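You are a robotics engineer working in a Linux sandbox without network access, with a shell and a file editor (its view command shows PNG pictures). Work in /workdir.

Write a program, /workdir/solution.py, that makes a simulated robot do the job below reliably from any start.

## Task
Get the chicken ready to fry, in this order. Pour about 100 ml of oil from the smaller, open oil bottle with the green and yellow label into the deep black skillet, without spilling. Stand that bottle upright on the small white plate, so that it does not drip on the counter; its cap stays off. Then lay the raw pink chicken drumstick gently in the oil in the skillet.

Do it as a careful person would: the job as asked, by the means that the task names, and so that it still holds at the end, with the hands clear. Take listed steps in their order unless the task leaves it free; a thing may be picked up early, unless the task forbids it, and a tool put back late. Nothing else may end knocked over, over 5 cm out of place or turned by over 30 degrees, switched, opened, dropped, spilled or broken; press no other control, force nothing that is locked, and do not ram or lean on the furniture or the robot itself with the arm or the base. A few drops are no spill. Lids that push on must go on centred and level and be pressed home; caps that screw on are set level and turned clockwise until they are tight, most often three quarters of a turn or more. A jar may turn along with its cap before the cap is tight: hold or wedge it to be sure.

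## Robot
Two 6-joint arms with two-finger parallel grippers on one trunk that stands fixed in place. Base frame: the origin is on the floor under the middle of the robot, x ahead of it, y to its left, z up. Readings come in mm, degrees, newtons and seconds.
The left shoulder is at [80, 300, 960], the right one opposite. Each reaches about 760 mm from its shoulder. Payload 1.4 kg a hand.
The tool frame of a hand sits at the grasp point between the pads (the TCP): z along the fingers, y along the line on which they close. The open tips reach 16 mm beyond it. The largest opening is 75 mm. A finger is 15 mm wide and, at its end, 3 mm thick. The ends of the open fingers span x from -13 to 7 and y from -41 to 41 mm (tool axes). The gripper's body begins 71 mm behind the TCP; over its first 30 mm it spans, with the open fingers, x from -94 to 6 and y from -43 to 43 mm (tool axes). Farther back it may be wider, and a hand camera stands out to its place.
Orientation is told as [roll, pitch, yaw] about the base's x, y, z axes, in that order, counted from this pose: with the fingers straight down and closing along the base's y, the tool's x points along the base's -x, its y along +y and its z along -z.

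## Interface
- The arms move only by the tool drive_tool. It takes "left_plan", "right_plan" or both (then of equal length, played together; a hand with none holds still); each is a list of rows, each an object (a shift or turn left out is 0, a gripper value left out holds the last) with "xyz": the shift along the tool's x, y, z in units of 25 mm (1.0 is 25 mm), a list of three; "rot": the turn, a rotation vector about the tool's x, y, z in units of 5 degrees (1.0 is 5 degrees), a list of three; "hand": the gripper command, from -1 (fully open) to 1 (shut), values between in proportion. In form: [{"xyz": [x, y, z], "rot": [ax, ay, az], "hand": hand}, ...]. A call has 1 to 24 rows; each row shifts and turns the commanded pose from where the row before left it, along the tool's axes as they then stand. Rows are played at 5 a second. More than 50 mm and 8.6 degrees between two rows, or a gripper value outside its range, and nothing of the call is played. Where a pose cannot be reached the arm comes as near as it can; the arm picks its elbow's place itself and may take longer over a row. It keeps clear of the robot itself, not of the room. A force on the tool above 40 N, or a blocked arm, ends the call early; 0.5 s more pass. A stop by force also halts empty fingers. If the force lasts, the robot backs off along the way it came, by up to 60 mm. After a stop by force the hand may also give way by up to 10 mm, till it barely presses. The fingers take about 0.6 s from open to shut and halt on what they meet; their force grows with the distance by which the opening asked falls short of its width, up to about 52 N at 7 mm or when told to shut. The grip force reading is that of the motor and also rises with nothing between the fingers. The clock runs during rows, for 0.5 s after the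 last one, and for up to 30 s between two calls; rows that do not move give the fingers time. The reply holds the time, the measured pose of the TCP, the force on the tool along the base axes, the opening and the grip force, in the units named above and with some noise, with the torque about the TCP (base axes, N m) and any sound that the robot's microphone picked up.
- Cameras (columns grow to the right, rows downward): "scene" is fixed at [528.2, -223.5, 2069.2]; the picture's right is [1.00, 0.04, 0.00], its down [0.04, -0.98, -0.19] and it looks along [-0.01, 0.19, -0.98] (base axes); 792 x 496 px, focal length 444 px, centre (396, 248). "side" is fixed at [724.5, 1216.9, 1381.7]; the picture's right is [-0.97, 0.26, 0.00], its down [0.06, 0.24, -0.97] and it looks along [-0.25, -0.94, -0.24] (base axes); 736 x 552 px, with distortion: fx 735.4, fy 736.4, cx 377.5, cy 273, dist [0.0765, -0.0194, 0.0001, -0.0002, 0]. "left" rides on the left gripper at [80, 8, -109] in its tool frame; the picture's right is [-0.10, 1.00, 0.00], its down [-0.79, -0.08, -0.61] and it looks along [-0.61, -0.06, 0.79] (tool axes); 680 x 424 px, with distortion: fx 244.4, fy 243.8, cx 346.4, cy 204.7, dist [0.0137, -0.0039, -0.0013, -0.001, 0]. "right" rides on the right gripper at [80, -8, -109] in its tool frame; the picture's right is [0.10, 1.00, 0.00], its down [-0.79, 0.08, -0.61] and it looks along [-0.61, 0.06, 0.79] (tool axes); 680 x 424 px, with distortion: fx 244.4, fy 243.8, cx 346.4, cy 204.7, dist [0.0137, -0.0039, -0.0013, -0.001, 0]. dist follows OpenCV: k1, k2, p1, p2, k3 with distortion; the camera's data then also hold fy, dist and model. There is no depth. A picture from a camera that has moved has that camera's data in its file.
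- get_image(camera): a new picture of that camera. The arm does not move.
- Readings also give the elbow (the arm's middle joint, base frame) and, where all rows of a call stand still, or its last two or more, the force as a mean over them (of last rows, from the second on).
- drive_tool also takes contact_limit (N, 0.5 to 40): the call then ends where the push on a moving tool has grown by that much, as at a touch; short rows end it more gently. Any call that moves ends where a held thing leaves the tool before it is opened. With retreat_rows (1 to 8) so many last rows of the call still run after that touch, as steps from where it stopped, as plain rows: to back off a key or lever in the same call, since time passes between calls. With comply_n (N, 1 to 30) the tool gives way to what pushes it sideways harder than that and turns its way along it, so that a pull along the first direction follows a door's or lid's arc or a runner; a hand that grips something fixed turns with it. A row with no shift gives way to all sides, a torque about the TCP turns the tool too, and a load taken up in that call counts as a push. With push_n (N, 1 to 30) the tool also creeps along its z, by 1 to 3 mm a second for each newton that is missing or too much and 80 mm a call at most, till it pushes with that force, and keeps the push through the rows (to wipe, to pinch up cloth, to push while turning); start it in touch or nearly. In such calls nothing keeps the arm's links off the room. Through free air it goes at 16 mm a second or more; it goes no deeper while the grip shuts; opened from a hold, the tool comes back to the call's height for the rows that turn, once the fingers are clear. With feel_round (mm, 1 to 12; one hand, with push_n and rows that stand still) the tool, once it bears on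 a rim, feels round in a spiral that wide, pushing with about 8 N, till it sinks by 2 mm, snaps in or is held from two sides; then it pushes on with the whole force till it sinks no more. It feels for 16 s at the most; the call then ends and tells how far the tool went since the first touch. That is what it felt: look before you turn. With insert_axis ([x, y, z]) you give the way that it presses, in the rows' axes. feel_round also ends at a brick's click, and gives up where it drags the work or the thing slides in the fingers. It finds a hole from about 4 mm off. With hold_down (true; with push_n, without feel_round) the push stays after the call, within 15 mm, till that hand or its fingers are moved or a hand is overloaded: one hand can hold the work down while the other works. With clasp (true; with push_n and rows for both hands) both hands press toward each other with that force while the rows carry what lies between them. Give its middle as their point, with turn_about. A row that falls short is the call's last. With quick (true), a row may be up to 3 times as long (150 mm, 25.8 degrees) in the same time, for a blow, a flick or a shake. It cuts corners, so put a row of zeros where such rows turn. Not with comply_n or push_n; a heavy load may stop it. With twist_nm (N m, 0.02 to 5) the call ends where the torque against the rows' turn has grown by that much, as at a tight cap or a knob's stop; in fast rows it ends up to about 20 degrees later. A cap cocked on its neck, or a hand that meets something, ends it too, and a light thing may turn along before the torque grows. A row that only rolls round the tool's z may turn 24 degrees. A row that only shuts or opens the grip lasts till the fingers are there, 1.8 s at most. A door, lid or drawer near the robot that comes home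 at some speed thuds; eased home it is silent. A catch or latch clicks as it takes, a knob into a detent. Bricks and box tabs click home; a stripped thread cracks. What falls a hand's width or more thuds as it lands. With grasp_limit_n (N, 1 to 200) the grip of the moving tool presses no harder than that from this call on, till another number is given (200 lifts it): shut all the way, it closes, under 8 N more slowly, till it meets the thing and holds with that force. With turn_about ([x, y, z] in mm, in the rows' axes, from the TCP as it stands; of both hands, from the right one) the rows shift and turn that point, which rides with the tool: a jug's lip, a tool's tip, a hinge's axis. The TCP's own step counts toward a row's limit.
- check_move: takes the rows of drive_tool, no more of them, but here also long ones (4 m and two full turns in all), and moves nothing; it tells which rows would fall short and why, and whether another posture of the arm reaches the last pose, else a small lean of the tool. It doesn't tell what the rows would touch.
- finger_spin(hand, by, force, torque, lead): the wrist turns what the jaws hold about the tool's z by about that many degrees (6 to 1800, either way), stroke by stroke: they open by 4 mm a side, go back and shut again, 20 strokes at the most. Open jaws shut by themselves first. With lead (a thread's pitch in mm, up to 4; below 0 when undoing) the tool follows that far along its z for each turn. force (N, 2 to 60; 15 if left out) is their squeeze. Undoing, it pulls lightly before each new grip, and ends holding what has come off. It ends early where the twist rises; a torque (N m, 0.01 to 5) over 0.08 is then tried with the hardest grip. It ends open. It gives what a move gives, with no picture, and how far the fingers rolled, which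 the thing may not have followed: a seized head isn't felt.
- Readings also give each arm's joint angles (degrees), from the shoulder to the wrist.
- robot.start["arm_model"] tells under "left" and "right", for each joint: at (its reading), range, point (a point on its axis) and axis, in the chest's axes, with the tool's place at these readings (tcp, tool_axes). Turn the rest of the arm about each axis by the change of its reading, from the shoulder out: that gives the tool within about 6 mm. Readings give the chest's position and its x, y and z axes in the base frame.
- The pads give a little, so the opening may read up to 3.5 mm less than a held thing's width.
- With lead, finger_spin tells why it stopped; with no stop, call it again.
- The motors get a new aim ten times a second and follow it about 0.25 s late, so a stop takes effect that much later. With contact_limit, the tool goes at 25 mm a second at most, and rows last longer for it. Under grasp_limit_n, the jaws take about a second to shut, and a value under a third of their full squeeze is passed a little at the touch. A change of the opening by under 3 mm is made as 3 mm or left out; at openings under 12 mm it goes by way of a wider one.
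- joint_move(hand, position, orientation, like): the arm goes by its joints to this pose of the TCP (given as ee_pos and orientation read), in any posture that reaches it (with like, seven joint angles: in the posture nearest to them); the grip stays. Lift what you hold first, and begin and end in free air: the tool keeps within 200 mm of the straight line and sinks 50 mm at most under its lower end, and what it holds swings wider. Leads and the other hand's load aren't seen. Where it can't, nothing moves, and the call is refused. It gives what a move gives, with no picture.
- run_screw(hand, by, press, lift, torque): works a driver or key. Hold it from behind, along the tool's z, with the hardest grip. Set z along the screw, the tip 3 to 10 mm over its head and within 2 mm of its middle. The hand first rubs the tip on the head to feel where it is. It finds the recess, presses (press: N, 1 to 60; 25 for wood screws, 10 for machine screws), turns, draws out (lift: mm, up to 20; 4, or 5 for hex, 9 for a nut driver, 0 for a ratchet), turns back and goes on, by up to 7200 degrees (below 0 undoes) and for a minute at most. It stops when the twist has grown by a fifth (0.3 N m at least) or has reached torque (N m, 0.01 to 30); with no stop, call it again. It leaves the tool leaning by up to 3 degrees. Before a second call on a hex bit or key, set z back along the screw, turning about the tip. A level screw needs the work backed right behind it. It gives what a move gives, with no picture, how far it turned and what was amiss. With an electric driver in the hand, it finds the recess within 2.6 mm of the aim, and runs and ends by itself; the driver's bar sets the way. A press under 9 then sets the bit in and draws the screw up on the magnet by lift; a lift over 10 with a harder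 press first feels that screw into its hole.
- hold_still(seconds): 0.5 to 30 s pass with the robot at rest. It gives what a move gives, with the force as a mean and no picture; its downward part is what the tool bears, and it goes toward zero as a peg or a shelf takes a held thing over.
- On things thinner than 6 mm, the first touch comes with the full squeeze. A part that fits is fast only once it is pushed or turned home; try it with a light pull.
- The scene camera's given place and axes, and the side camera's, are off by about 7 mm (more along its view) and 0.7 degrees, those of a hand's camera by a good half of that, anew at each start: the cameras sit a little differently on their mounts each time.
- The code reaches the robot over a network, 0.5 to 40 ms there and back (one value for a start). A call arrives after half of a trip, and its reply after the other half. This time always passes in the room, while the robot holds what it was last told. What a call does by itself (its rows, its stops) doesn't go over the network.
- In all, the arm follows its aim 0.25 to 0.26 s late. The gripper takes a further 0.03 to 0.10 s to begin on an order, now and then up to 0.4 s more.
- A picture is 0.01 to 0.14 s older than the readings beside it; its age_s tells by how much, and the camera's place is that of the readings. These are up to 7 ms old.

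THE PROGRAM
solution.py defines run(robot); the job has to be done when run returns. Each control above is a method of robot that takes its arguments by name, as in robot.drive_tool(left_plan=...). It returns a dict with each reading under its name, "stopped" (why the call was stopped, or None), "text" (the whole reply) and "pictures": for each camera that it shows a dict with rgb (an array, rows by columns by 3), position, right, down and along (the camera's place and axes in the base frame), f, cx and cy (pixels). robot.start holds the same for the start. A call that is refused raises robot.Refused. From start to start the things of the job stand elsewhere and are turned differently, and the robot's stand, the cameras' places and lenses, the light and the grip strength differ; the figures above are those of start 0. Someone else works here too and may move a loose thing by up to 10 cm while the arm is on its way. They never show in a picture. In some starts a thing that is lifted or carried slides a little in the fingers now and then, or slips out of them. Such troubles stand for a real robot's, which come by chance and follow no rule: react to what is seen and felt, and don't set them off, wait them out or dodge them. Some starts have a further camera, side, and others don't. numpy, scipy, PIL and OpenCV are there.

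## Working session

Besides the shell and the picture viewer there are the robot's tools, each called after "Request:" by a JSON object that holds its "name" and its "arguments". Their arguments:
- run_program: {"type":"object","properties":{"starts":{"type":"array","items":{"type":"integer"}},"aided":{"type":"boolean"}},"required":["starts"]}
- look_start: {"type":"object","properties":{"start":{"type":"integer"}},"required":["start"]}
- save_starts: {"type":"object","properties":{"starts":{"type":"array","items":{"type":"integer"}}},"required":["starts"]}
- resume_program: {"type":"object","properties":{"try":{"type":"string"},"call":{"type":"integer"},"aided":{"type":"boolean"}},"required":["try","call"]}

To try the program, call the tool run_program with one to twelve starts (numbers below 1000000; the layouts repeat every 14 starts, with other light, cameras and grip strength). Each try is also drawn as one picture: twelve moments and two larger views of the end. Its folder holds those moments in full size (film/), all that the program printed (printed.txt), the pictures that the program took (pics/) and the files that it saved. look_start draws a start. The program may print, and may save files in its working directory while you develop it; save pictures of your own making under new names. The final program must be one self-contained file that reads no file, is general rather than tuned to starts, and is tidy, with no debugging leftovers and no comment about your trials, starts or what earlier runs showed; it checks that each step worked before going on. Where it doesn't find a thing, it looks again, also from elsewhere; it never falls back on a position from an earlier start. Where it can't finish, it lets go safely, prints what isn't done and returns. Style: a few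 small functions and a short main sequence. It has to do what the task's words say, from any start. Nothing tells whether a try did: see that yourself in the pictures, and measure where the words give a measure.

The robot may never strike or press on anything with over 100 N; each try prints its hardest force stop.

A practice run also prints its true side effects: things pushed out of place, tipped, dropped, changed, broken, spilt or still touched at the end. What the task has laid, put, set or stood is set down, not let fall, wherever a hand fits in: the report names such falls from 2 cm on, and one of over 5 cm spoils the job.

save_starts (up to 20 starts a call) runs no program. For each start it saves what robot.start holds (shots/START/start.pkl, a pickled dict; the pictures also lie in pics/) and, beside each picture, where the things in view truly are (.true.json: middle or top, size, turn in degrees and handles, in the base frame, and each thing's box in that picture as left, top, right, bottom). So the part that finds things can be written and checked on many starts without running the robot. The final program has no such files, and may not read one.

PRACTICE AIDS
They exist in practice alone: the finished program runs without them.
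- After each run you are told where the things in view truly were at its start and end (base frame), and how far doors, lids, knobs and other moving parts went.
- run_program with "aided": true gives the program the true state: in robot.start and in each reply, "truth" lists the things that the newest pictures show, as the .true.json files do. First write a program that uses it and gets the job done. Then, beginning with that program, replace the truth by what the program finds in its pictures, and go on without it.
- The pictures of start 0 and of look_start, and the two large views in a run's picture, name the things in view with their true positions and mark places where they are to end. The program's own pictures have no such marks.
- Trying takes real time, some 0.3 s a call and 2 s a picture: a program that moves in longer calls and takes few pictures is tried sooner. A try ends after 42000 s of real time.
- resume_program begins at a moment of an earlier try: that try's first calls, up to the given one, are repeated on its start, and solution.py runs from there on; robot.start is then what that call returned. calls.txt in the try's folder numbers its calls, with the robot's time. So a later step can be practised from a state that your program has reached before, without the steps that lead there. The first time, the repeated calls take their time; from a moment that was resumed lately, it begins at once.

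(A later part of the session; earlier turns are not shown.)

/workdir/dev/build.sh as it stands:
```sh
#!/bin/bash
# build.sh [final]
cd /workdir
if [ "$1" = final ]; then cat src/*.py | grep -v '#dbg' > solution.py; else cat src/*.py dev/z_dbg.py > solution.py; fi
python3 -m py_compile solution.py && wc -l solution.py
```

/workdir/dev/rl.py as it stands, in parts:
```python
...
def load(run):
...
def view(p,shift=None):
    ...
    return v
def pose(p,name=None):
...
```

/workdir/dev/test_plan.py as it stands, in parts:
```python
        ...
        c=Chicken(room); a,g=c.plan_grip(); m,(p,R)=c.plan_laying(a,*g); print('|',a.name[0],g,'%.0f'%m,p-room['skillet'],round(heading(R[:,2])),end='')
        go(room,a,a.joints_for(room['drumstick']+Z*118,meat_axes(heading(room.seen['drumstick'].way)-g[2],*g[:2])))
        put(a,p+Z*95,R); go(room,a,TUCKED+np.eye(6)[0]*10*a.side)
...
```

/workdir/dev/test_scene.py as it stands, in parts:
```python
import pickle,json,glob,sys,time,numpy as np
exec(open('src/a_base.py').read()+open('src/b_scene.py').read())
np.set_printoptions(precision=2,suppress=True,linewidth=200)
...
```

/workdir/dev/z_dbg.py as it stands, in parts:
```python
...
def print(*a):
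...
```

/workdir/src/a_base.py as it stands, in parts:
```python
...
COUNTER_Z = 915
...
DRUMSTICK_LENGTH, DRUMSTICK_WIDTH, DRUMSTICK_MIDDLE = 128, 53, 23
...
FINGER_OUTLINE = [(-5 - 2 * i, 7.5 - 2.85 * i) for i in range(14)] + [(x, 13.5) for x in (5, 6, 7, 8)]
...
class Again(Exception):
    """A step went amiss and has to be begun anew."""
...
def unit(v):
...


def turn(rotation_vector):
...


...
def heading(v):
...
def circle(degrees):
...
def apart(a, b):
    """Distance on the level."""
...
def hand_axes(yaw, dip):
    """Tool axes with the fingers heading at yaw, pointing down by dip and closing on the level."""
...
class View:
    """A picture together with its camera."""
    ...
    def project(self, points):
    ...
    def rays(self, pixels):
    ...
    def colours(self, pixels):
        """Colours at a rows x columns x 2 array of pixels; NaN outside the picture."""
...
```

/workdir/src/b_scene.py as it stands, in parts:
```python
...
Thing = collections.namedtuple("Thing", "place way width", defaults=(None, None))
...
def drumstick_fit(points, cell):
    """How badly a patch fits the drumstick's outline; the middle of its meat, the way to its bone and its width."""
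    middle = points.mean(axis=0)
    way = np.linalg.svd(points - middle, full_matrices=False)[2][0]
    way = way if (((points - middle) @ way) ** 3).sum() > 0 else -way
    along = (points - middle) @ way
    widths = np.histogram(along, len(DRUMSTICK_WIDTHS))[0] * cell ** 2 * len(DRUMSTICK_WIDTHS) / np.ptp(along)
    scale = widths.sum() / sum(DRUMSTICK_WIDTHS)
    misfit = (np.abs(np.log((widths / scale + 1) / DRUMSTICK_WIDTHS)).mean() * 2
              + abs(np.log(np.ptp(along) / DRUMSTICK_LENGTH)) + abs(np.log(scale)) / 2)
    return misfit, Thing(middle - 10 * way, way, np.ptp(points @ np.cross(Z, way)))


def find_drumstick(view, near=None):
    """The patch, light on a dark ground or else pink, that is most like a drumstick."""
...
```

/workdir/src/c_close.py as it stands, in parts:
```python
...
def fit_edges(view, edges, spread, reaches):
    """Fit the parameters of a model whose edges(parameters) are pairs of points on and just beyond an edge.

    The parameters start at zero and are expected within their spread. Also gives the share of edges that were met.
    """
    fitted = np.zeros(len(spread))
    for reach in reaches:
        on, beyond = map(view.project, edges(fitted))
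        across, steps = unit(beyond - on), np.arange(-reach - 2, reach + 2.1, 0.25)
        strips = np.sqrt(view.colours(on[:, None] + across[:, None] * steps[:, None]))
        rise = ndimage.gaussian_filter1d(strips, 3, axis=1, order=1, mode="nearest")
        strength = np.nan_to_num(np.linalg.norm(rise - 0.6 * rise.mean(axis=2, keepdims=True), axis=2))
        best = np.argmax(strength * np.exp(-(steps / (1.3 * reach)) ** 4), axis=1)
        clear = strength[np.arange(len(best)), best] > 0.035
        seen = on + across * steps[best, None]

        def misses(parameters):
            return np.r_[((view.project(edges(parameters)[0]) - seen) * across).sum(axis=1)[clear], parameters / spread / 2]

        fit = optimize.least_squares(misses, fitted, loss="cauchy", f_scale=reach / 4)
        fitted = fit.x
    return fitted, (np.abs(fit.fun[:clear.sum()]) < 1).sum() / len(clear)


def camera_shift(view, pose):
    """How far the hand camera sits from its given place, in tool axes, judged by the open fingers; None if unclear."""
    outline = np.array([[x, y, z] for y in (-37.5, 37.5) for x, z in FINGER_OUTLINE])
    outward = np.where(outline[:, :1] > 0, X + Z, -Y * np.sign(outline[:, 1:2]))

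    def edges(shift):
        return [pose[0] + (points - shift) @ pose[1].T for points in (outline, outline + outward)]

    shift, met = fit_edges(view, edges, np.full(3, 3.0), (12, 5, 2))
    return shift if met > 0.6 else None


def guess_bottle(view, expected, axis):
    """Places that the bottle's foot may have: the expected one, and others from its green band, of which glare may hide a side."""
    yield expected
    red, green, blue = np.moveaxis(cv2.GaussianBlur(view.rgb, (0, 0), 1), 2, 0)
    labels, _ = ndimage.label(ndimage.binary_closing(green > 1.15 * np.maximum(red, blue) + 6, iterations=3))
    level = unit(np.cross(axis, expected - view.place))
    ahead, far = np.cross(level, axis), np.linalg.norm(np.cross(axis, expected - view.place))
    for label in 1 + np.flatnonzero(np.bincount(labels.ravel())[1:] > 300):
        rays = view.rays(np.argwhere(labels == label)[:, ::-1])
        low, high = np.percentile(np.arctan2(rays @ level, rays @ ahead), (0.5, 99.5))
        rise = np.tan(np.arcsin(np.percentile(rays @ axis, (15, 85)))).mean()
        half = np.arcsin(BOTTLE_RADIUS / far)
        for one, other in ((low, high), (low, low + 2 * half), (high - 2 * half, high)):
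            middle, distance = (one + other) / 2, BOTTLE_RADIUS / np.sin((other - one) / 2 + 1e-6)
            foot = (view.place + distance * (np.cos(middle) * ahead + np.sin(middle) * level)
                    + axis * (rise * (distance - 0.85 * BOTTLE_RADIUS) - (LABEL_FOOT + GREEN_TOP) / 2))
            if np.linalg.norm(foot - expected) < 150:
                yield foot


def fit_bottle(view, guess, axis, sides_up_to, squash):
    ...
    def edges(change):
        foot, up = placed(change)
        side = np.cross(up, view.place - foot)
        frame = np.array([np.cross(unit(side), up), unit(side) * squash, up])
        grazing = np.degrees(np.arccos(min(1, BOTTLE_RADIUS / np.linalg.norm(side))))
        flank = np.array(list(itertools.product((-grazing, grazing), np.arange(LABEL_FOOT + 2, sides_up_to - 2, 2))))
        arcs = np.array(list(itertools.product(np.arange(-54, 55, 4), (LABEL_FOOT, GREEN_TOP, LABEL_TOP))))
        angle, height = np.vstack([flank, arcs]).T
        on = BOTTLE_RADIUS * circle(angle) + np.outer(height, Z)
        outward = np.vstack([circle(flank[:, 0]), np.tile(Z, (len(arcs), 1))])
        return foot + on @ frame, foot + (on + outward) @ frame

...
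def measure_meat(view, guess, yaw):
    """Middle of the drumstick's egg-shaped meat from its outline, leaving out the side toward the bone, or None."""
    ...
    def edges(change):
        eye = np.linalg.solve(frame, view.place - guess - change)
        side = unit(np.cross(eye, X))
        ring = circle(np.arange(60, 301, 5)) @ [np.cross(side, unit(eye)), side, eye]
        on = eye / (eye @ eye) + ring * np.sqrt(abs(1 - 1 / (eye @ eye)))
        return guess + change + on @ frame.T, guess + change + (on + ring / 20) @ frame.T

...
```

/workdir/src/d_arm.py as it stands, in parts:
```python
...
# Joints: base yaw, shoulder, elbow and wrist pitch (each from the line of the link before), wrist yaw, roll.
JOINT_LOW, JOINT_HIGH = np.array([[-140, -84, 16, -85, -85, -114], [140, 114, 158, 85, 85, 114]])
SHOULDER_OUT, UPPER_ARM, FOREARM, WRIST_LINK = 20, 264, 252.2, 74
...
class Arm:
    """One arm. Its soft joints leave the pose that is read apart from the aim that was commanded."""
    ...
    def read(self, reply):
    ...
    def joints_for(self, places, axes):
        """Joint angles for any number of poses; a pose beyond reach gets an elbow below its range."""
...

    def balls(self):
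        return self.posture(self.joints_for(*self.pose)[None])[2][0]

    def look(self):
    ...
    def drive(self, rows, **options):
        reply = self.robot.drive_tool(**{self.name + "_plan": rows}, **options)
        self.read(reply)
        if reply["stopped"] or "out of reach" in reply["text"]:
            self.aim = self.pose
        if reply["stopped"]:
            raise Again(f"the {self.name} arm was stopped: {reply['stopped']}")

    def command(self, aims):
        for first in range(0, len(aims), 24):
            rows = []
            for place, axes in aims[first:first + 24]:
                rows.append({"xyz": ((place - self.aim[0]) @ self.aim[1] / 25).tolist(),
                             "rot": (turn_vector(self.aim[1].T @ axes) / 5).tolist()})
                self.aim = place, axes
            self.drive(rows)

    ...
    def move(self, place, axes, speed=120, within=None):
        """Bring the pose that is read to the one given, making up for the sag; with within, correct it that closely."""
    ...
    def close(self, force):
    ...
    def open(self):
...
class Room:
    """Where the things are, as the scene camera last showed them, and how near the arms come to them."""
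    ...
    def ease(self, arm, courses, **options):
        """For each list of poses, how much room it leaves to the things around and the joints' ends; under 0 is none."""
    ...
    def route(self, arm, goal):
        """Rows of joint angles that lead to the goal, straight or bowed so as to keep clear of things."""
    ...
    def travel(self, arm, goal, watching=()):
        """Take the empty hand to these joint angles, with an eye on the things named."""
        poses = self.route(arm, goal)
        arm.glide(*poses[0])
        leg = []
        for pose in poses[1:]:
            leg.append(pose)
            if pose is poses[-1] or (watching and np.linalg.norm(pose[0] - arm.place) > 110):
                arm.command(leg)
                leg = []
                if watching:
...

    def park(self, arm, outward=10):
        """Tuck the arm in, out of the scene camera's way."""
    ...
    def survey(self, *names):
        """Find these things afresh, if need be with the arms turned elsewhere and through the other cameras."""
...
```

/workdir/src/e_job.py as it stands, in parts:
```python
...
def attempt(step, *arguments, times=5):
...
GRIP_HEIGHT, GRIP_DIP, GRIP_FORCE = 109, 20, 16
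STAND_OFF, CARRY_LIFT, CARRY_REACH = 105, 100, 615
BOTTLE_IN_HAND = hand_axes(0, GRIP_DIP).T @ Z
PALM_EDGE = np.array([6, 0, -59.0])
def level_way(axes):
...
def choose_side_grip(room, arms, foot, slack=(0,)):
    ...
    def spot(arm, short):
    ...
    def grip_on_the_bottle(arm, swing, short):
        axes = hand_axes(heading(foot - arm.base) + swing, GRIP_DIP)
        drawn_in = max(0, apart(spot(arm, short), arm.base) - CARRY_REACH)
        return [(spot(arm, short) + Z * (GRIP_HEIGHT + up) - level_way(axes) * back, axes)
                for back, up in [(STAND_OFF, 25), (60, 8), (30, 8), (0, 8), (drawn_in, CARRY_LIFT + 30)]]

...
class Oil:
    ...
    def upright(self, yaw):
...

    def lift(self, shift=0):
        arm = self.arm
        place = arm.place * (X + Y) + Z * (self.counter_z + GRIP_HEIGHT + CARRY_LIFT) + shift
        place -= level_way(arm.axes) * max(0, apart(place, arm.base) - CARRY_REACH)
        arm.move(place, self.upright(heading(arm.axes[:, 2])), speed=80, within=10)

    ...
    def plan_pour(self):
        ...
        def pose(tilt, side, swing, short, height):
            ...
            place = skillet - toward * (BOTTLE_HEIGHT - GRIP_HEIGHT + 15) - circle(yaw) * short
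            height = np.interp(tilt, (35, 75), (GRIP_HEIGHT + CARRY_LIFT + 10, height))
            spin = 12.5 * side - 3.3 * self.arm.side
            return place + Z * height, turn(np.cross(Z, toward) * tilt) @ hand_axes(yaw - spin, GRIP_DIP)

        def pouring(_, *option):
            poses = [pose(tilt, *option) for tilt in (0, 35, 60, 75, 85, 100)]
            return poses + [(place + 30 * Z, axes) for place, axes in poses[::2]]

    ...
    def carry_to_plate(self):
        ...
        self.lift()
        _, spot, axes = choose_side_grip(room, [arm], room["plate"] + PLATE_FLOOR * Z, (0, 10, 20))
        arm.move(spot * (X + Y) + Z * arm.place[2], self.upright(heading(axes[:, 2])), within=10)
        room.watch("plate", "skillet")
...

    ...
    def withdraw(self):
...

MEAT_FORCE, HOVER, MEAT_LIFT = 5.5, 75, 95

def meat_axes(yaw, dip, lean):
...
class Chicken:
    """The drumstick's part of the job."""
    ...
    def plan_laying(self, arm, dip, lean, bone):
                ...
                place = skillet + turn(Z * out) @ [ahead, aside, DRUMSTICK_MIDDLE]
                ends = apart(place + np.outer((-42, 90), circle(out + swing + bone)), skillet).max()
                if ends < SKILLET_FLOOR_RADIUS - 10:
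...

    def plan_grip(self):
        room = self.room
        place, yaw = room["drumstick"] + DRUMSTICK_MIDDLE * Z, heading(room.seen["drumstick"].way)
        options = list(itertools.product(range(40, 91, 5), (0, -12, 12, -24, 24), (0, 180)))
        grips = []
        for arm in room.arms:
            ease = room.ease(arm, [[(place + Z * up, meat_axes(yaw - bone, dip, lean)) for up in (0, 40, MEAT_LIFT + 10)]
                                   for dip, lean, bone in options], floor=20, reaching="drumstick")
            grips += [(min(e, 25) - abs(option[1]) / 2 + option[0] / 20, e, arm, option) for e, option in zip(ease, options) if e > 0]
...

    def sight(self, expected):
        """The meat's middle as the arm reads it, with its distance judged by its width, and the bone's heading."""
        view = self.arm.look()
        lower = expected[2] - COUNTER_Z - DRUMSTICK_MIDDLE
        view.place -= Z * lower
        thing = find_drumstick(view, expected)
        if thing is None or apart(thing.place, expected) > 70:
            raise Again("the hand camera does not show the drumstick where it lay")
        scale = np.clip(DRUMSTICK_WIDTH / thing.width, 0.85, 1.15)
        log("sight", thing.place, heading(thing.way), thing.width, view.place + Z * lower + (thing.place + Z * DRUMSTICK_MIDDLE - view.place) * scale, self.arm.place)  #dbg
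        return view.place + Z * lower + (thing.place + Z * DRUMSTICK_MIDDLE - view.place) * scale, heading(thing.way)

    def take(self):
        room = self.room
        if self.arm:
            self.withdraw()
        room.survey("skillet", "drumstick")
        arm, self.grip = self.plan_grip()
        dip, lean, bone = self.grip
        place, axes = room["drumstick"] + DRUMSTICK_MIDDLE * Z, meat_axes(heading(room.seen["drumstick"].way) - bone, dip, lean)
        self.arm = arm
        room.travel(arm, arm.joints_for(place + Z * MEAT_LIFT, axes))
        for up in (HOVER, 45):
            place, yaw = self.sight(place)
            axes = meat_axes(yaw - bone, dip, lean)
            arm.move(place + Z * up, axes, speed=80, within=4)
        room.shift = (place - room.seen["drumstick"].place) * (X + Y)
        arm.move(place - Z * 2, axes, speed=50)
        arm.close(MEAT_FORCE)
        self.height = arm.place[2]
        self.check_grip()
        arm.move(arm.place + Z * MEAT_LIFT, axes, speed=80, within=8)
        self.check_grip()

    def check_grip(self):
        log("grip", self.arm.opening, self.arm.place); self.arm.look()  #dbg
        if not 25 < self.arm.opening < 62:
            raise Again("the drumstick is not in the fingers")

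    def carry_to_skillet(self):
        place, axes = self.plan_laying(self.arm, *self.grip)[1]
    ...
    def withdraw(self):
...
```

View /tmp/m.png

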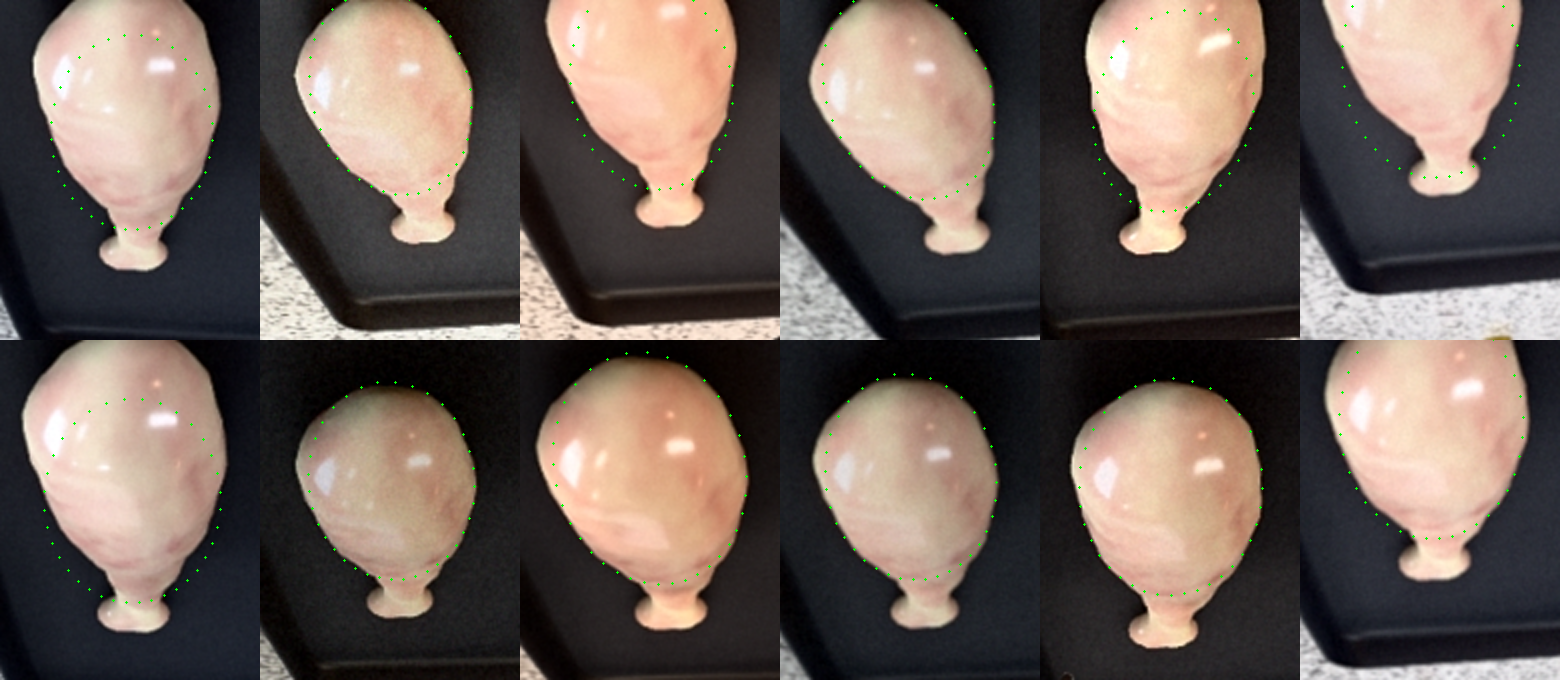

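```bash
cd /workdir && sed -i 's/^DRUMSTICK_WIDTHS = .*/&\nMEAT_RADII = np.array([34, 26.5, 19])/' src/a_base.py && cat > /tmp/a.py <<'E'
exec(open('/workdir/dev/rl.py').read())
R={'left':[],'right':[]}; ims=[]
for f in sorted(glob.glob('/workdir/shots/*/start.pkl')):
    s=pickle.load(open(f,'rb'))
    for n in R:
        a=Arm(types.SimpleNamespace(start=s),n); v=View(s['pictures'][n]); sh=camera_shift(v,a.pose)
        if sh is not None: R[n].append(sh)
for n in R: print(n,len(R[n]),np.median(R[n],0),np.mean(R[n],0),np.std(R[n],0))
for r in ['010_start1','013_start0','013_start4','013_start8','013_start10','013_start11','013_start12','013_start13']:
    P=load('/workdir/runs/'+r); I=[i for i in range(1,len(P)) if P[i]['camera'] in R and P[i]['read'][P[i]['camera']+'_grip_width']>74][:4]
    print(r,*[camera_shift(view(P[i]),pose(P[i])) for i in I])
    p=P[I[0]]; v=view(p,camera_shift(view(p),pose(p))); pl,ax=pose(p)
    im=cv2.imread(p['file']); im=(255*(im/255.)**0.7).astype(np.uint8); im=cv2.resize(im[150:340,130:560],None,fx=2,fy=2,interpolation=cv2.INTER_CUBIC)
    for u in v.project(pl+np.array([[x,y,z] for y in (-37.5,37.5) for x,z in FINGER_OUTLINE]+[PALM_EDGE])@ax.T): cv2.circle(im,(int((u[0]+.5-130)*2),int((u[1]+.5-150)*2)),1,(0,0,255),-1)
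    ims.append(im)
cv2.imwrite('/tmp/m.png',np.vstack([np.hstack(ims[0:2]),np.hstack(ims[4:6])]))
E
python3 /tmp/a.py
```

```text
left 57 [ 5.   0.3 -4.5] [ 4.4 -0.  -4.5] [3.5 2.7 4.1]
right 60 [ 4.1  0.2 -4.4] [ 4.3  0.3 -4. ] [3.4 2.3 4.5]
010_start1 [3.7 0.2 1.3] [4.  0.1 2.2] [ 3.7 -0.1  1.8] [4.6 0.1 2.7]
013_start0 [1.  1.9 7. ] [0.7 1.8 6.9] [0.3 1.8 7. ] [0.9 1.7 7.7]
013_start4 [-0.9  0.4  5.1] [-0.7  0.7  5.7] [-0.5  0.5  6. ] [-0.4  0.5  5.7]
013_start8 [ 0.6  0.8 -0.7] [ 0.6  0.6 -0.2] [0.9 0.8 0. ] [ 0.7  0.7 -0.3]
013_start10 [ 5.1 -2.4 -3. ] [ 1.9 -2.4 -7.3] [ 5.5 -2.7 -2.9] [ 5.1 -2.3 -3.5]
013_start11 None None None None
013_start12 [ 6.   2.7 -3.4] [ 5.1  2.1 -4. ] [ 5.7  2.5 -3.5] [ 5.   2.3 -5.4]
013_start13 [ 5.5 -0.7  2.4] [ 5.2 -0.8  2.1] [ 4.6 -0.9  2.3] [ 5.  -1.1  2.4]
```

View /tmp/m.png

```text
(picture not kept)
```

```bash
cd /workdir && python3 - <<'E'
p='src/c_close.py'; s=open(p).read()
a=s.index("def camera_shift"); b=s.index("def guess_bottle")
s=s[:a]+'''def camera_shift(view, pose):
    """How far the hand camera sits from its given place, in tool axes, judged by the open fingers; None if unclear."""
    outline = np.vstack([np.linspace(*edge, 10) * (1, side, 1) for edge in FINGER_EDGES for side in (-1, 1)])

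    def fit(guess):
        def edges(shift):
            return [pose[0] + (points - guess - shift) @ pose[1].T for points in (outline, outline + Y)]

        shift, met = fit_edges(view, edges, np.full(3, 4.0), (12, 5, 2))
        return met, guess + shift

    met, shift = max((fit(np.array([up, aside, up])) for up in (-4, 0, 4) for aside in (-5, 0, 5)), key=lambda fit: fit[0])
    log("camera", met * 100, shift)  #dbg
    return shift if met > 0.6 else None


'''+s[b:]
open(p,'w').write(s)
import re
p='src/a_base.py'; s=open(p).read()
s=re.sub(r"FINGER_OUTLINE = .*","FINGER_EDGES = None",s)
open(p,'w').write(s)
E
cat > dev/cal_fingers.py <<'E'
exec(open('/workdir/dev/rl.py').read())
P=load(10); p=P[4]; v=view(p,[-0.6,0.2,5.6]); pl,ax=pose(p)
def back(u,x):
    r=v.rays(np.array([u])/2+(129.5,149.5))[0]@ax; c=(v.place-pl)@ax; return c+r*(x-c[0])/r[0]
for u,x in (((290,50),0),((250,100),0),((232,117),-5),((110,205),-5),((573,71),0),((600,117),0),((617,137),-5),((715,229),-5)): print(back(u,x))
E=np.array([[(-9.3,37.5,11.8),(-35.3,37.5,-25)],[back((573,71),0),back((600,117),0)],[back((617,137),-5),back((715,229),-5)]])
D=[]
for f in sorted(glob.glob('/workdir/shots/*/start.pkl')):
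    s=pickle.load(open(f,'rb'))
    for n in ('left','right'): D.append((View(s['pictures'][n]),Arm(types.SimpleNamespace(start=s),n).pose))
M=[]
def log(*a): M.append(a[1])
def outl(E): return np.vstack([np.linspace(*e,10)*(1,s,1) for e in E for s in (-1,1)])
for it in range(3):
    FINGER_EDGES=E; M.clear(); S=[camera_shift(*d) for d in D]; G=[(d,s) for d,s,m in zip(D,S,M) if m>(60 if it==0 else 75)]
    mean=np.mean([s for d,s in G],0); print(it,len(G),np.percentile(M,(0,10,50)),mean,np.std([s for d,s in G],0))
    obs=[]
    for (v,po),s in G:
        o=outl(E); on,be=(v.project(po[0]+(q-s)@po[1].T) for q in (o,o+Y)); ac=unit(be-on); st=np.arange(-5,5.1,.25)
        r=np.nan_to_num(np.abs(ndimage.gaussian_filter1d(np.sqrt(v.colours(on[:,None]+ac[:,None]*st[:,None])).mean(2),3,axis=1,order=1,mode='nearest')))
        obs.append((v,po,s-mean,on+ac*st[r.argmax(1),None],ac,r.max(1)>.1))
    def res(x): return np.r_[np.concatenate([((v.project(po[0]+(outl(x.reshape(3,2,3))-s)@po[1].T)-u)*ac).sum(1)[ok] for v,po,s,u,ac,ok in obs]),(x-(E-mean).ravel())*.5]
    E=optimize.least_squares(res,(E-mean).ravel(),loss='soft_l1').x.reshape(3,2,3).round(1); print(E.tolist())
E
time python3 dev/cal_fingers.py
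```

```text
[  0.  -42.8  24.1]
[  0.  -47.2  -1.7]
[ -5.  -52.   -3.1]
[ -5.  -66.9 -34.4]
[ 0.  44.6 25.6]
[ 0.  46.9  2.7]
[-5.  52.8  0.6]
[ -5.   66.6 -30.5]
0 78 [38.3 51.5 65. ] [4.2 0.1 3. ] [14.1  2.7  9.6]
[[[-14.1, 37.9, 11.0], [-47.0, 38.7, -28.5]], [[-4.7, 44.8, 24.2], [-1.8, 46.0, -1.3]], [[-8.1, 50.1, -9.8], [-9.1, 63.5, -39.6]]]
1 1 [36.7 45.  53.3] [-20.9   0.1 -11.5] [0. 0. 0.]
[[[6.6, 37.4, 22.8], [-26.5, 37.7, -16.6]], [[15.9, 43.4, 36.2], [18.7, 45.3, 11.1]], [[12.3, 48.5, 2.5], [11.8, 63.7, -28.0]]]
2 0 [30.  35.  46.7] nan nan
numpy/_core/fromnumeric.py:3860: RuntimeWarning: Mean of empty slice.
  return _methods._mean(a, axis=axis, dtype=dtype,
numpy/_core/_methods.py:144: RuntimeWarning: invalid value encountered in scalar divide
  ret = ret.dtype.type(ret / rcount)
numpy/_core/_methods.py:222: RuntimeWarning: Degrees of freedom <= 0 for slice
  ret = _var(a, axis=axis, dtype=dtype, out=out, ddof=ddof,
numpy/_core/_methods.py:180: RuntimeWarning: invalid value encountered in divide
  arrmean = um.true_divide(arrmean, div, out=arrmean,
numpy/_core/_methods.py:214: RuntimeWarning: invalid value encountered in scalar divide
  ret = ret.dtype.type(ret / rcount)
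Traceback (most recent call last):
  File "/workdir/dev/cal_fingers.py", line 23, in <module>
    E=optimize.least_squares(res,(E-mean).ravel(),loss='soft_l1').x.reshape(3,2,3).round(1); print(E.tolist())
      ~~~~~~~~~~~~~~~~~~~~~~^^^^^^^^^^^^^^^^^^^^^^^^^^^^^^^^^^^^^
ValueError: Initial guess is outside of provided bounds

real	0m53.637s
user	0m53.594s
sys	0m0.566s
```

```bash
cd /workdir && python3 - <<'E'
p='src/c_close.py'; s=open(p).read()
s=s.replace('are pairs of points on and just beyond an edge.','are points on its edges and points just further along them.')
s=s.replace('''        on, beyond = map(view.project, edges(fitted))
        across, steps = unit(beyond - on), np.arange(-reach - 2, reach + 2.1, 0.25)''','''        on, further = map(view.project, edges(fitted))
        across, steps = unit(further - on)[:, ::-1] * (1, -1), np.arange(-reach - 2, reach + 2.1, 0.25)''')
s=s.replace('''    outline = np.vstack([np.linspace(*edge, 10) * (1, side, 1) for edge in FINGER_EDGES for side in (-1, 1)])
''','''    lines = np.array([np.linspace(*edge, 11) * (1, side, 1) for edge in FINGER_EDGES for side in (-1, 1)])
    outline = np.array([np.vstack(lines[:, :-1]), np.vstack(lines[:, 1:])])
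''')
s=s.replace('''        def edges(shift):
            return [pose[0] + (points - guess - shift) @ pose[1].T for points in (outline, outline + Y)]

        shift, met = fit_edges(view, edges, np.full(3, 4.0), (12, 5, 2))''','''        shift, met = fit_edges(view, lambda shift: pose[0] + (outline - guess - shift) @ pose[1].T, np.full(3, 4.0), (12, 5, 2))''')
s=s.replace('''        outward = np.vstack([circle(flank[:, 0]), np.tile(Z, (len(arcs), 1))])
        return foot + on @ frame, foot + (on + outward) @ frame''','''        along = np.vstack([np.tile(Z, (len(flank), 1)), circle(arcs[:, 0] + 90)])
        return foot + on @ frame, foot + (on + along) @ frame''')
s=s.replace('''        on = eye / (eye @ eye) + ring * np.sqrt(abs(1 - 1 / (eye @ eye)))
        return guess + change + on @ frame.T, guess + change + (on + ring / 20) @ frame.T''','''        outline = guess + change + (eye / (eye @ eye) + ring * np.sqrt(abs(1 - 1 / (eye @ eye)))) @ frame.T
        return outline[:-1], outline[1:]''').replace("np.arange(60, 301, 5)","np.arange(60, 306, 5)")
open(p,'w').write(s)
p='dev/cal_fingers.py'; s=open(p).read()
s=s.replace("def outl(E): return np.vstack([np.linspace(*e,10)*(1,s,1)","def outl(E,k=0): return np.vstack([np.linspace(*e,11)[k:10+k]*(1,s,1)").replace("(o,o+Y)); ac=unit(be-on)","(o,outl(E,1))); ac=unit(be-on)[:,::-1]*(1,-1)")
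s=s.replace("for u,x in (((290","for u,x in () and (((290")
s+='''
FINGER_EDGES=E
for r in ['010_start1','013_start0','013_start4','013_start8','013_start10','013_start11','013_start12','013_start13']:
    P=load('/workdir/runs/'+r); s=pickle.load(open('/workdir/shots/%s/start.pkl'%r.split('start')[1],'rb'))
    for n in ('left','right'):
        I=[i for i in range(1,len(P)) if P[i]['camera']==n and P[i]['read'][n+'_grip_width']>74][:3]; M.clear()
        print(r,n,camera_shift(View(s['pictures'][n]),Arm(types.SimpleNamespace(start=s),n).pose),*[camera_shift(view(P[i]),pose(P[i])) for i in I],np.round(M))
'''
open(p,'w').write(s)
E
time python3 dev/cal_fingers.py 2>&1 | tail -24
```

```text
0 120 [61.7 68.3 75. ] [-0.3 -0.  -0.2] [3.5 2.9 4.7]
[[[-10.2, 37.9, 12.8], [-41.0, 39.2, -23.1]], [[0.2, 43.8, 25.4], [2.1, 46.5, 3.2]], [[-0.8, 48.9, -0.4], [-1.7, 62.7, -31.3]]]
1 107 [65. 75. 85.] [ 0.6  0.  -0.9] [3.6 2.8 3.7]
[[[-14.5, 39.2, 16.0], [-45.2, 40.4, -19.9]], [[-0.4, 43.7, 26.3], [1.5, 46.6, 4.1]], [[1.3, 46.4, -0.6], [0.6, 59.7, -31.3]]]
2 120 [76.7 85.  91.7] [-0.   0.2 -0.1] [3.7 3.  3.8]
[[[-15.6, 39.6, 17.5], [-46.4, 41.0, -18.4]], [[-0.2, 43.1, 28.8], [1.3, 46.6, 5.2]], [[1.8, 46.0, -0.2], [1.7, 57.5, -29.6]]]
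010_start1 left [-3.  -3.5  5.4] [-2.9 -3.3  7.2] [-2.5 -3.5  7.1] [90. 95. 93.]
010_start1 right [-1.  -0.5  6.1] [-0.9 -0.4  5.5] [-0.9 -0.5  6. ] [-1.1 -0.7  5.9] [ 82. 100.  97.  95.]
013_start0 left [-2.  -0.9 -4.8] [-0.6 -0.5 -0.3] [-1.1 -0.9  0.1] [-0.9 -0.7  0.2] [ 83.  98. 100.  98.]
013_start0 right [-5.   1.5  7.2] [-5.4  1.4  9.6] [-5.3  1.3  9.9] [-5.5  1.3 10. ] [90. 97. 95. 97.]
013_start4 left [ 5.6 -0.4  2.5] [ 6.3 -0.6  4.4] [ 6.3 -0.4  4.9] [92. 95. 97.]
013_start4 right [-7.1 -0.   4.3] [-7.6 -0.2  7. ] [-7.5  0.1  7.1] [-7.3 -0.   7.6] [85. 98. 98. 98.]
013_start8 left [-3.1  7.6  0. ] [-2.4  7.6  2.8] [-2.4  7.6  3.1] [82. 97. 95.]
013_start8 right [-5.3 -0.1  0.1] [-5.3  0.2  1.8] [-5.4 -0.   1.9] [-5.2  0.2  1.8] [83. 95. 97. 97.]
013_start10 left [ 3.1  2.1 -2.6] [3.3 1.8 1.5] [3.2 1.4 2. ] [85. 93. 90.]
013_start10 right [-1.  -3.  -3.6] [-1.3 -3.3 -1.4] [-1.4 -3.2 -1.6] [-1.  -3.6 -1.6] [93. 98. 97. 98.]
013_start11 left [ 4.8 -6.6 -1.2] [ 4.3 -6.7  0. ] [ 4.5 -6.6  0.1] [ 4.3 -6.7  0.3] [ 92. 100. 100.  98.]
013_start11 right [ 2.3 -1.4 -0.2] [93.]
013_start12 left [ 0.5 -0.7 -4.2] [92.]
013_start12 right [ 0.3  1.8 -1.9] [ 0.7  2.2 -0.8] [ 0.3  1.7 -1.1] [ 0.3  2.  -1. ] [95. 97. 98. 98.]
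013_start13 left [-5.3 -3.7 -0.5] [-4.6 -3.5  2.4] [-5.1 -3.7  2.9] [92. 93. 98.]
013_start13 right [ 0.  -1.2  2.9] [ 0.3 -1.4  5.7] [ 0.1 -1.5  5.8] [-0.2 -1.6  6.2] [85. 95. 97. 98.]
real	0m47.284s
user	0m48.789s
sys	0m0.300s
```

```bash
cd /workdir && python3 - <<'E'
p='src/a_base.py'; s=open(p).read()
s=s.replace("FINGER_EDGES = None","""FINGER_EDGES = np.array([[(-15.8, 39.6, 15.3), (-46.6, 41, -20.6)], [(-0.4, 43.1, 26.6), (1.1, 46.6, 3)],
                         [(1.6, 46, -2.4), (1.5, 57.5, -31.8)]])""")
open(p,'w').write(s)

p='src/d_arm.py'; s=open(p).read()
s=s.replace("[[-140, -84, 16, -85","[[-140, -84, 22, -85")
s=s.replace('''    def balls(self):''','''    def drawn_in(self, place, axes, elbow=JOINT_LOW[2] - 5):
        """The pose, brought as much nearer as leaves the elbow bent: a stretched arm misreads forces and may lock."""
        places = place - np.outer(range(300), circle(heading(place - self.base)))
        return places[np.argmax(self.joints_for(places, axes)[:, 2] > elbow)], axes

    def balls(self):''')
s=s.replace('''        if reply["stopped"] or "out of reach" in reply["text"]:
            self.aim = self.pose
        if reply["stopped"]:
            raise''','''        if reply["stopped"]:
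            self.aim = self.pose
            raise''')
s=s.replace('''            for place, axes in aims[first:first + 24]:''','''            for place, axes in itertools.starmap(self.drawn_in, aims[first:first + 24]):''')
s=s.replace('''        poses = self.route(arm, goal)
        arm.glide''','''        poses = self.route(arm, goal)
        if np.linalg.norm(arm.aim[0] - arm.place) > 20:
            arm.aim = arm.pose
        arm.glide''')
open(p,'w').write(s)

p='src/e_job.py'; s=open(p).read()
s=s.replace("STAND_OFF, CARRY_LIFT, CARRY_REACH = 105, 100, 615","STAND_OFF, CARRY_LIFT, SAG = 105, 110, 25")
s=s.replace("""        drawn_in = max(0, apart(spot(arm, short), arm.base) - CARRY_REACH)
""","")
s=s.replace("(0, 8), (drawn_in, CARRY_LIFT + 30)]]","(0, 8), (0, SAG + 15)]]")
s=s.replace("""        place -= level_way(arm.axes) * max(0, apart(place, arm.base) - CARRY_REACH)
        arm.move(place, self.upright(heading(arm.axes[:, 2])), speed=80, within=10)""","""        arm.move(*self.in_reach(place, self.upright(heading(arm.axes[:, 2]))), speed=80, within=10)""")
s=s.replace("""    def lift(self, shift=0):""","""    def in_reach(self, place, axes):
        return self.arm.drawn_in(place + SAG * Z, axes, JOINT_LOW[2] + 8)[0] - SAG * Z, axes

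    def lift(self, shift=0):""")
s=s.replace("""            height = np.interp(tilt, (35, 75), (GRIP_HEIGHT + CARRY_LIFT + 10, height))
            spin = 12.5 * side - 3.3 * self.arm.side
            return place + Z * height, turn(np.cross(Z, toward) * tilt) @ hand_axes(yaw - spin, GRIP_DIP)
""","""            place = place + Z * np.interp(tilt, (35, 75), (GRIP_HEIGHT + CARRY_LIFT, height))
            axes = turn(np.cross(Z, toward) * tilt) @ hand_axes(yaw - 12.5 * side + 3.3 * self.arm.side, GRIP_DIP)
            return self.in_reach(place, axes) if tilt < 60 else (place, axes)
""")
s=s.replace("for tilt in (0, 35, 60, 75, 85, 100)]","for tilt in (0, 35, 68, 75, 85, 100)]").replace("(place + 30 * Z, axes) for place, axes in poses[::2]","(place + SAG * Z, axes) for place, axes in poses[::2]")
s=s.replace("arm.move(spot * (X + Y) + Z * arm.place[2], self.upright(heading(axes[:, 2])), within=10)","arm.move(*self.in_reach(spot * (X + Y) + Z * arm.place[2], self.upright(heading(axes[:, 2]))), within=10)")

s=s.replace("MEAT_FORCE, HOVER, MEAT_LIFT = 5.5, 75, 95","MEAT_FORCE, MEAT_LIFT, BALANCE = 20, 100, 12\nFAR_LOOK, NEAR_LOOK = np.array([[-25, 0, -95], [-30, 0, -45]])")
a=s.index("    def sight(self"); b=s.index("    def check_grip")
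s=s[:a]+'''    def sight(self, expected):
        """The drumstick's point of balance as the arm reads it, and its bone's heading."""
        view = self.arm.look()
        lower = Z * (expected[2] - COUNTER_Z - DRUMSTICK_MIDDLE)
        view.place -= lower
        thing = find_drumstick(view, expected)
        if thing is None or apart(thing.place, expected) > 60:
            raise Again("the hand camera does not show the drumstick where it lay")
        scale = np.clip(DRUMSTICK_WIDTH / thing.width, 0.8, 1.2)
        guess = view.place + (thing.place + Z * DRUMSTICK_MIDDLE - view.place) * scale
        meat = measure_meat(view, guess, heading(thing.way))
        log("sight", thing.place, heading(thing.way), thing.width, guess + lower, meat is not None and meat + lower, self.arm.place)  #dbg
        return (guess if meat is None else meat) + lower + BALANCE * thing.way, heading(thing.way)

    def take(self):
        room = self.room
        if self.arm:
            self.withdraw()
        room.survey("skillet", "drumstick")
        arm, self.grip = self.plan_grip()
        log("meat grip", arm.name, self.grip)  #dbg
        dip, lean, bone = self.grip
        place, axes = room["drumstick"] + DRUMSTICK_MIDDLE * Z, meat_axes(heading(room.seen["drumstick"].way) - bone, dip, lean)
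        self.arm = arm
        room.travel(arm, arm.joints_for(place + axes @ FAR_LOOK, axes))
        place, yaw = self.sight(place)
        axes = meat_axes(yaw - bone, dip, lean)
        arm.move(place + axes @ NEAR_LOOK, axes, speed=80, within=6)
        place, yaw = self.sight(place)
        axes = meat_axes(yaw - bone, dip, lean)
        room.shift = (place - BALANCE * circle(yaw) - room.seen["drumstick"].place) * (X + Y)
        arm.move(place + 15 * Z, axes, speed=60)
        arm.move(place, axes, speed=40, within=4)
        arm.close(MEAT_FORCE)
        self.height = arm.place[2]
        self.check_grip()
        arm.move(*arm.drawn_in(arm.place + Z * MEAT_LIFT, axes, JOINT_LOW[2] + 5), speed=80, within=8)
        self.check_grip()

'''+s[b:]
s=s.replace("""            ease = room.ease(arm, [[(place + Z * up, meat_axes(yaw - bone, dip, lean)) for up in (0, 40, MEAT_LIFT + 10)]
                                   for dip, lean, bone in options], floor=20, reaching="drumstick")""","""            ease = room.ease(arm, [[(place + shift, axes) for shift in (0, axes @ NEAR_LOOK, axes @ FAR_LOOK, 70 * Z)]
                                   for axes in (meat_axes(yaw - bone, dip, lean) for dip, lean, bone in options)],
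                             floor=20, reaching="drumstick")""")
s=s.replace("""        place, yaw = room["drumstick"] + DRUMSTICK_MIDDLE * Z, heading(room.seen["drumstick"].way)
""","""        yaw = heading(room.seen["drumstick"].way)
        place = room["drumstick"] + DRUMSTICK_MIDDLE * Z + BALANCE * circle(yaw)
""")
s=s.replace("np.outer((-42, 90)","np.outer((-50, 82)")
open(p,'w').write(s)
p='src/b_scene.py'; s=open(p).read()
s=s.replace("Thing(middle - 10 * way","Thing(middle - 15 * way")
open(p,'w').write(s)
E
sed -i "s/room\['drumstick'\]+Z\*118,meat_axes(heading(room.seen\['drumstick'\].way)-g\[2\],\*g\[:2\]))/room['drumstick']+Z*23+(A:=meat_axes(heading(room.seen['drumstick'].way)-g[2],*g[:2]))@FAR_LOOK,A)/" dev/test_plan.py
python3 dev/test_plan.py | sed 's/<[^>]*>//g'
cat > dev/chicken_tail.py <<'E'

def _run(robot):
    room = Room(robot)
    for arm in room.arms:
        room.park(arm)
    attempt(Chicken(room).lay)
E
dev/build.sh; cat dev/chicken_tail.py >> solution.py
```

```text
0 | grip r (0, 0) 53 | pour r (-1, 0, 0, 170) 23 | grip r (0, 0) 61 | l (50, 0, 0) 25 [-41.  19.  23.] -25 2.1s
1 | grip r (0, 0) 46 | pour r (-1, 0, 0, 170) 23 | grip r (0, 0) 61 | l (50, 0, 0) 25 [-38.  24.  23.] -33 2.0s
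2 | grip r (0, 0) 53 | pour r (-1, 10, 0, 170) 23 | grip r (0, 0) 61 | l (45, 24, 0) 14 [-16.  39.  23.] -30 2.5s
3 | grip r (0, 0) 41 | pour r (-1, 0, 0, 170) 23 | grip r (0, 0) 61 | l (50, 0, 0) 25 [-37.  25.  23.] -34 2.0s
4 | grip r (0, 0) 48 | pour r (-1, 0, 0, 170) 23 | grip r (0, 0) 61 | l (50, 0, 0) 22 [-41.  19.  23.] -25 2.0s
5 | grip r (0, 0) 41 | pour r (-1, 0, 0, 170) 23 | grip r (0, 0) 61 | l (50, 0, 0) 25 [-42.  16.  23.] -21 2.0s
6 | grip r (0, 0) 41 | pour r (-1, 0, 0, 170) 23 | grip r (0, 0) 61 | l (50, 0, 0) 19 [-41.  19.  23.] -25 2.1s
7 | grip r (0, 0) 53 | pour r (-1, 0, 0, 170) 23 | grip r (0, 0) 61 | l (50, 12, 0) 17 [-27.  47.  23.] -28 2.2s
8 | grip r (0, 0) 41 | pour r (-1, 0, 0, 170) 23 | grip r (0, 0) 61 | l (50, 0, 0) 21 [-42.  16.  23.] -21 2.0s
9 | grip r (0, 0) 41 | pour r (-1, 0, 0, 170) 23 | grip r (0, 0) 61 | l (55, 0, 0) 25 [-40.  21.  23.] -28 1.8s
10 | grip r (0, 0) 53 | pour r (-1, 0, 0, 170) 23 | grip r (0, 0) 61 | l (50, -12, 0) 17 [-54.  -7.  23.] -25 2.0s
11 | grip l (20, 0) 38 | pour l (1, 0, 0, 170) 23 | grip l (0, 0) 54 | l (60, 0, 0) 26 [-39.  18.  23.] 5 1.8s
12 | grip r (0, 0) 41 | pour r (-1, 0, 0, 170) 23 | grip r (5, 0) 34 | r (60, 24, 0) 24 [-17.  39.  23.] -16 1.8s
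13 | grip r (0, 0) 36 | pour r (-1, 0, 0, 170) 23 | grip r (0, 0) 61 !! no arm can bring the drumstick to the skillet 1.9s
[[ 291. -300. 1129.]] [[ 138. -300. 1215.]
 [ 147. -300. 1078.]
 [-152. -300. 1113.]]
1054 solution.py
```

Request:
{"name": "run_program", "arguments": {"starts": [10,12,11], "aided": true}}

```text
start 10: the program ran to its end; ended at 81 s after 50 calls; force stops 0; side effects: none; picture: runs/014_start10/film.png
truly, at the start (base frame, mm): oil bottle middle [437.0, -154.0, 1031.0], turned 78.0 degrees; deep skillet middle [691.0, 39.0, 962.0], turned 0.0 degrees; side plate middle [495.0, -352.0, 925.0], turned -2.0 degrees; chicken drumstick middle [532.0, 337.0, 938.0], turned 0.0 degrees; chicken tray middle [550.0, 380.0, 929.0], turned 90.0 degrees; right pan cupboard drawer middle [587.0, 370.0, 783.0], slid to 0.0 (shut 0.0, open 360.0); biscuit middle [448.0, 585.0, 931.0]; right baking cupboard drawer middle [587.0, -408.0, 783.0], slid to 0.0 (shut 0.0, open 360.0); left baking cupboard drawer middle [587.0, -33.0, 783.0], slid to 0.0 (shut 0.0, open 360.0); biscuit middle [567.0, 581.0, 931.0]; biscuit middle [448.0, 680.0, 931.0]
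truly, at the end (base frame, mm): oil bottle middle [437.0, -154.0, 1031.0], turned 78.0 degrees; deep skillet middle [691.0, 39.0, 962.0], turned 0.0 degrees; side plate middle [495.0, -352.0, 925.0], turned -2.0 degrees; chicken drumstick middle [563.0, 44.0, 939.0], turned -32.0 degrees; chicken tray middle [543.0, 371.0, 929.0], turned 90.0 degrees; biscuit middle [448.0, 585.0, 931.0]; biscuit middle [567.0, 581.0, 931.0]; biscuit middle [448.0, 680.0, 931.0]; lid middle [550.0, -650.0, 991.0], turned 0.0 degrees
truly, parts that move: right pan cupboard drawer slides from 0 (shut) to 360 (open) mm: 0 at the start, 0 to 0 on the way, 0 at the end; right baking cupboard drawer slides from 0 (shut) to 360 (open) mm: 0 at the start, 0 to 0 on the way, 0 at the end; left baking cupboard drawer slides from 0 (shut) to 360 (open) mm: 0 at the start, 0 to 0 on the way, 0 at the end
lay: the left arm was stopped: stopped in row 4 (left hand): the held thing left the tool; the commanded pose is now the measured one

start 12: the program ran to its end; ended at 56 s after 34 calls; force stops 0; side effects: none; picture: runs/014_start12/film.png
truly, at the start (base frame, mm): oil bottle middle [309.0, -561.0, 1031.0], turned -45.0 degrees; deep skillet middle [516.0, -531.0, 962.0], turned -45.0 degrees; side plate middle [128.0, -650.0, 925.0], turned 103.0 degrees; chicken drumstick middle [614.0, -209.0, 938.0], turned -45.0 degrees; left baking cupboard drawer middle [392.0, -509.0, 783.0], slid to 0.0 (shut 0.0, open 360.0); wooden spoon middle [382.0, -877.0, 923.0], turned 138.0 degrees; potato masher middle [297.0, -948.0, 945.0], turned 131.0 degrees
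truly, at the end (base frame, mm): oil bottle middle [309.0, -561.0, 1031.0], turned -45.0 degrees; deep skillet middle [516.0, -531.0, 962.0], turned -45.0 degrees; side plate middle [128.0, -650.0, 925.0], turned 103.0 degrees; chicken drumstick middle [454.0, -424.0, 939.0], turned -59.0 degrees; left baking cupboard drawer middle [392.0, -509.0, 783.0], slid to 0.0 (shut 0.0, open 360.0); chicken tray middle [655.0, -183.0, 929.0], turned 45.0 degrees
truly, parts that move: left baking cupboard drawer slides from 0 (shut) to 360 (open) mm: 0 at the start, 0 to 0 on the way, 0 at the end; right pan cupboard drawer slides from 0 (shut) to 360 (open) mm: 0 at the start, 0 to 0 on the way, 0 at the end; left pan cupboard drawer slides from 0 (shut) to 360 (open) mm: 0 at the start, 0 to 0 on the way, 0 at the end

start 11: the program ran to its end; ended at 53 s after 33 calls; force stops 0; side effects: none; picture: runs/014_start11/film.png
truly, at the start (base frame, mm): oil bottle middle [561.0, 309.0, 1031.0], turned 45.0 degrees; deep skillet middle [531.0, 516.0, 962.0], turned 45.0 degrees; side plate middle [705.0, 144.0, 925.0], turned -116.0 degrees; chicken drumstick middle [209.0, 614.0, 938.0], turned 45.0 degrees; chicken tray middle [191.0, 658.0, 929.0], turned 135.0 degrees; right pan cupboard drawer middle [224.0, 677.0, 783.0], slid to 0.0 (shut 0.0, open 360.0); left baking cupboard drawer middle [509.0, 392.0, 783.0], slid to 0.0 (shut 0.0, open 360.0); biscuit middle [-26.0, 730.0, 931.0]; biscuit middle [61.0, 811.0, 931.0]
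truly, at the end (base frame, mm): oil bottle middle [561.0, 309.0, 1031.0], turned 45.0 degrees; deep skillet middle [531.0, 516.0, 962.0], turned 45.0 degrees; side plate middle [705.0, 144.0, 925.0], turned -116.0 degrees; chicken drumstick middle [442.0, 420.0, 939.0], turned 32.0 degrees; chicken tray middle [201.0, 652.0, 929.0], turned 134.0 degrees; left baking cupboard drawer middle [509.0, 392.0, 783.0], slid to 0.0 (shut 0.0, open 360.0)
truly, parts that move: right pan cupboard drawer slides from 0 (shut) to 360 (open) mm: 0 at the start, 0 to 0 on the way, 0 at the end; left baking cupboard drawer slides from 0 (shut) to 360 (open) mm: 0 at the start, 0 to 0 on the way, 0 at the end
```

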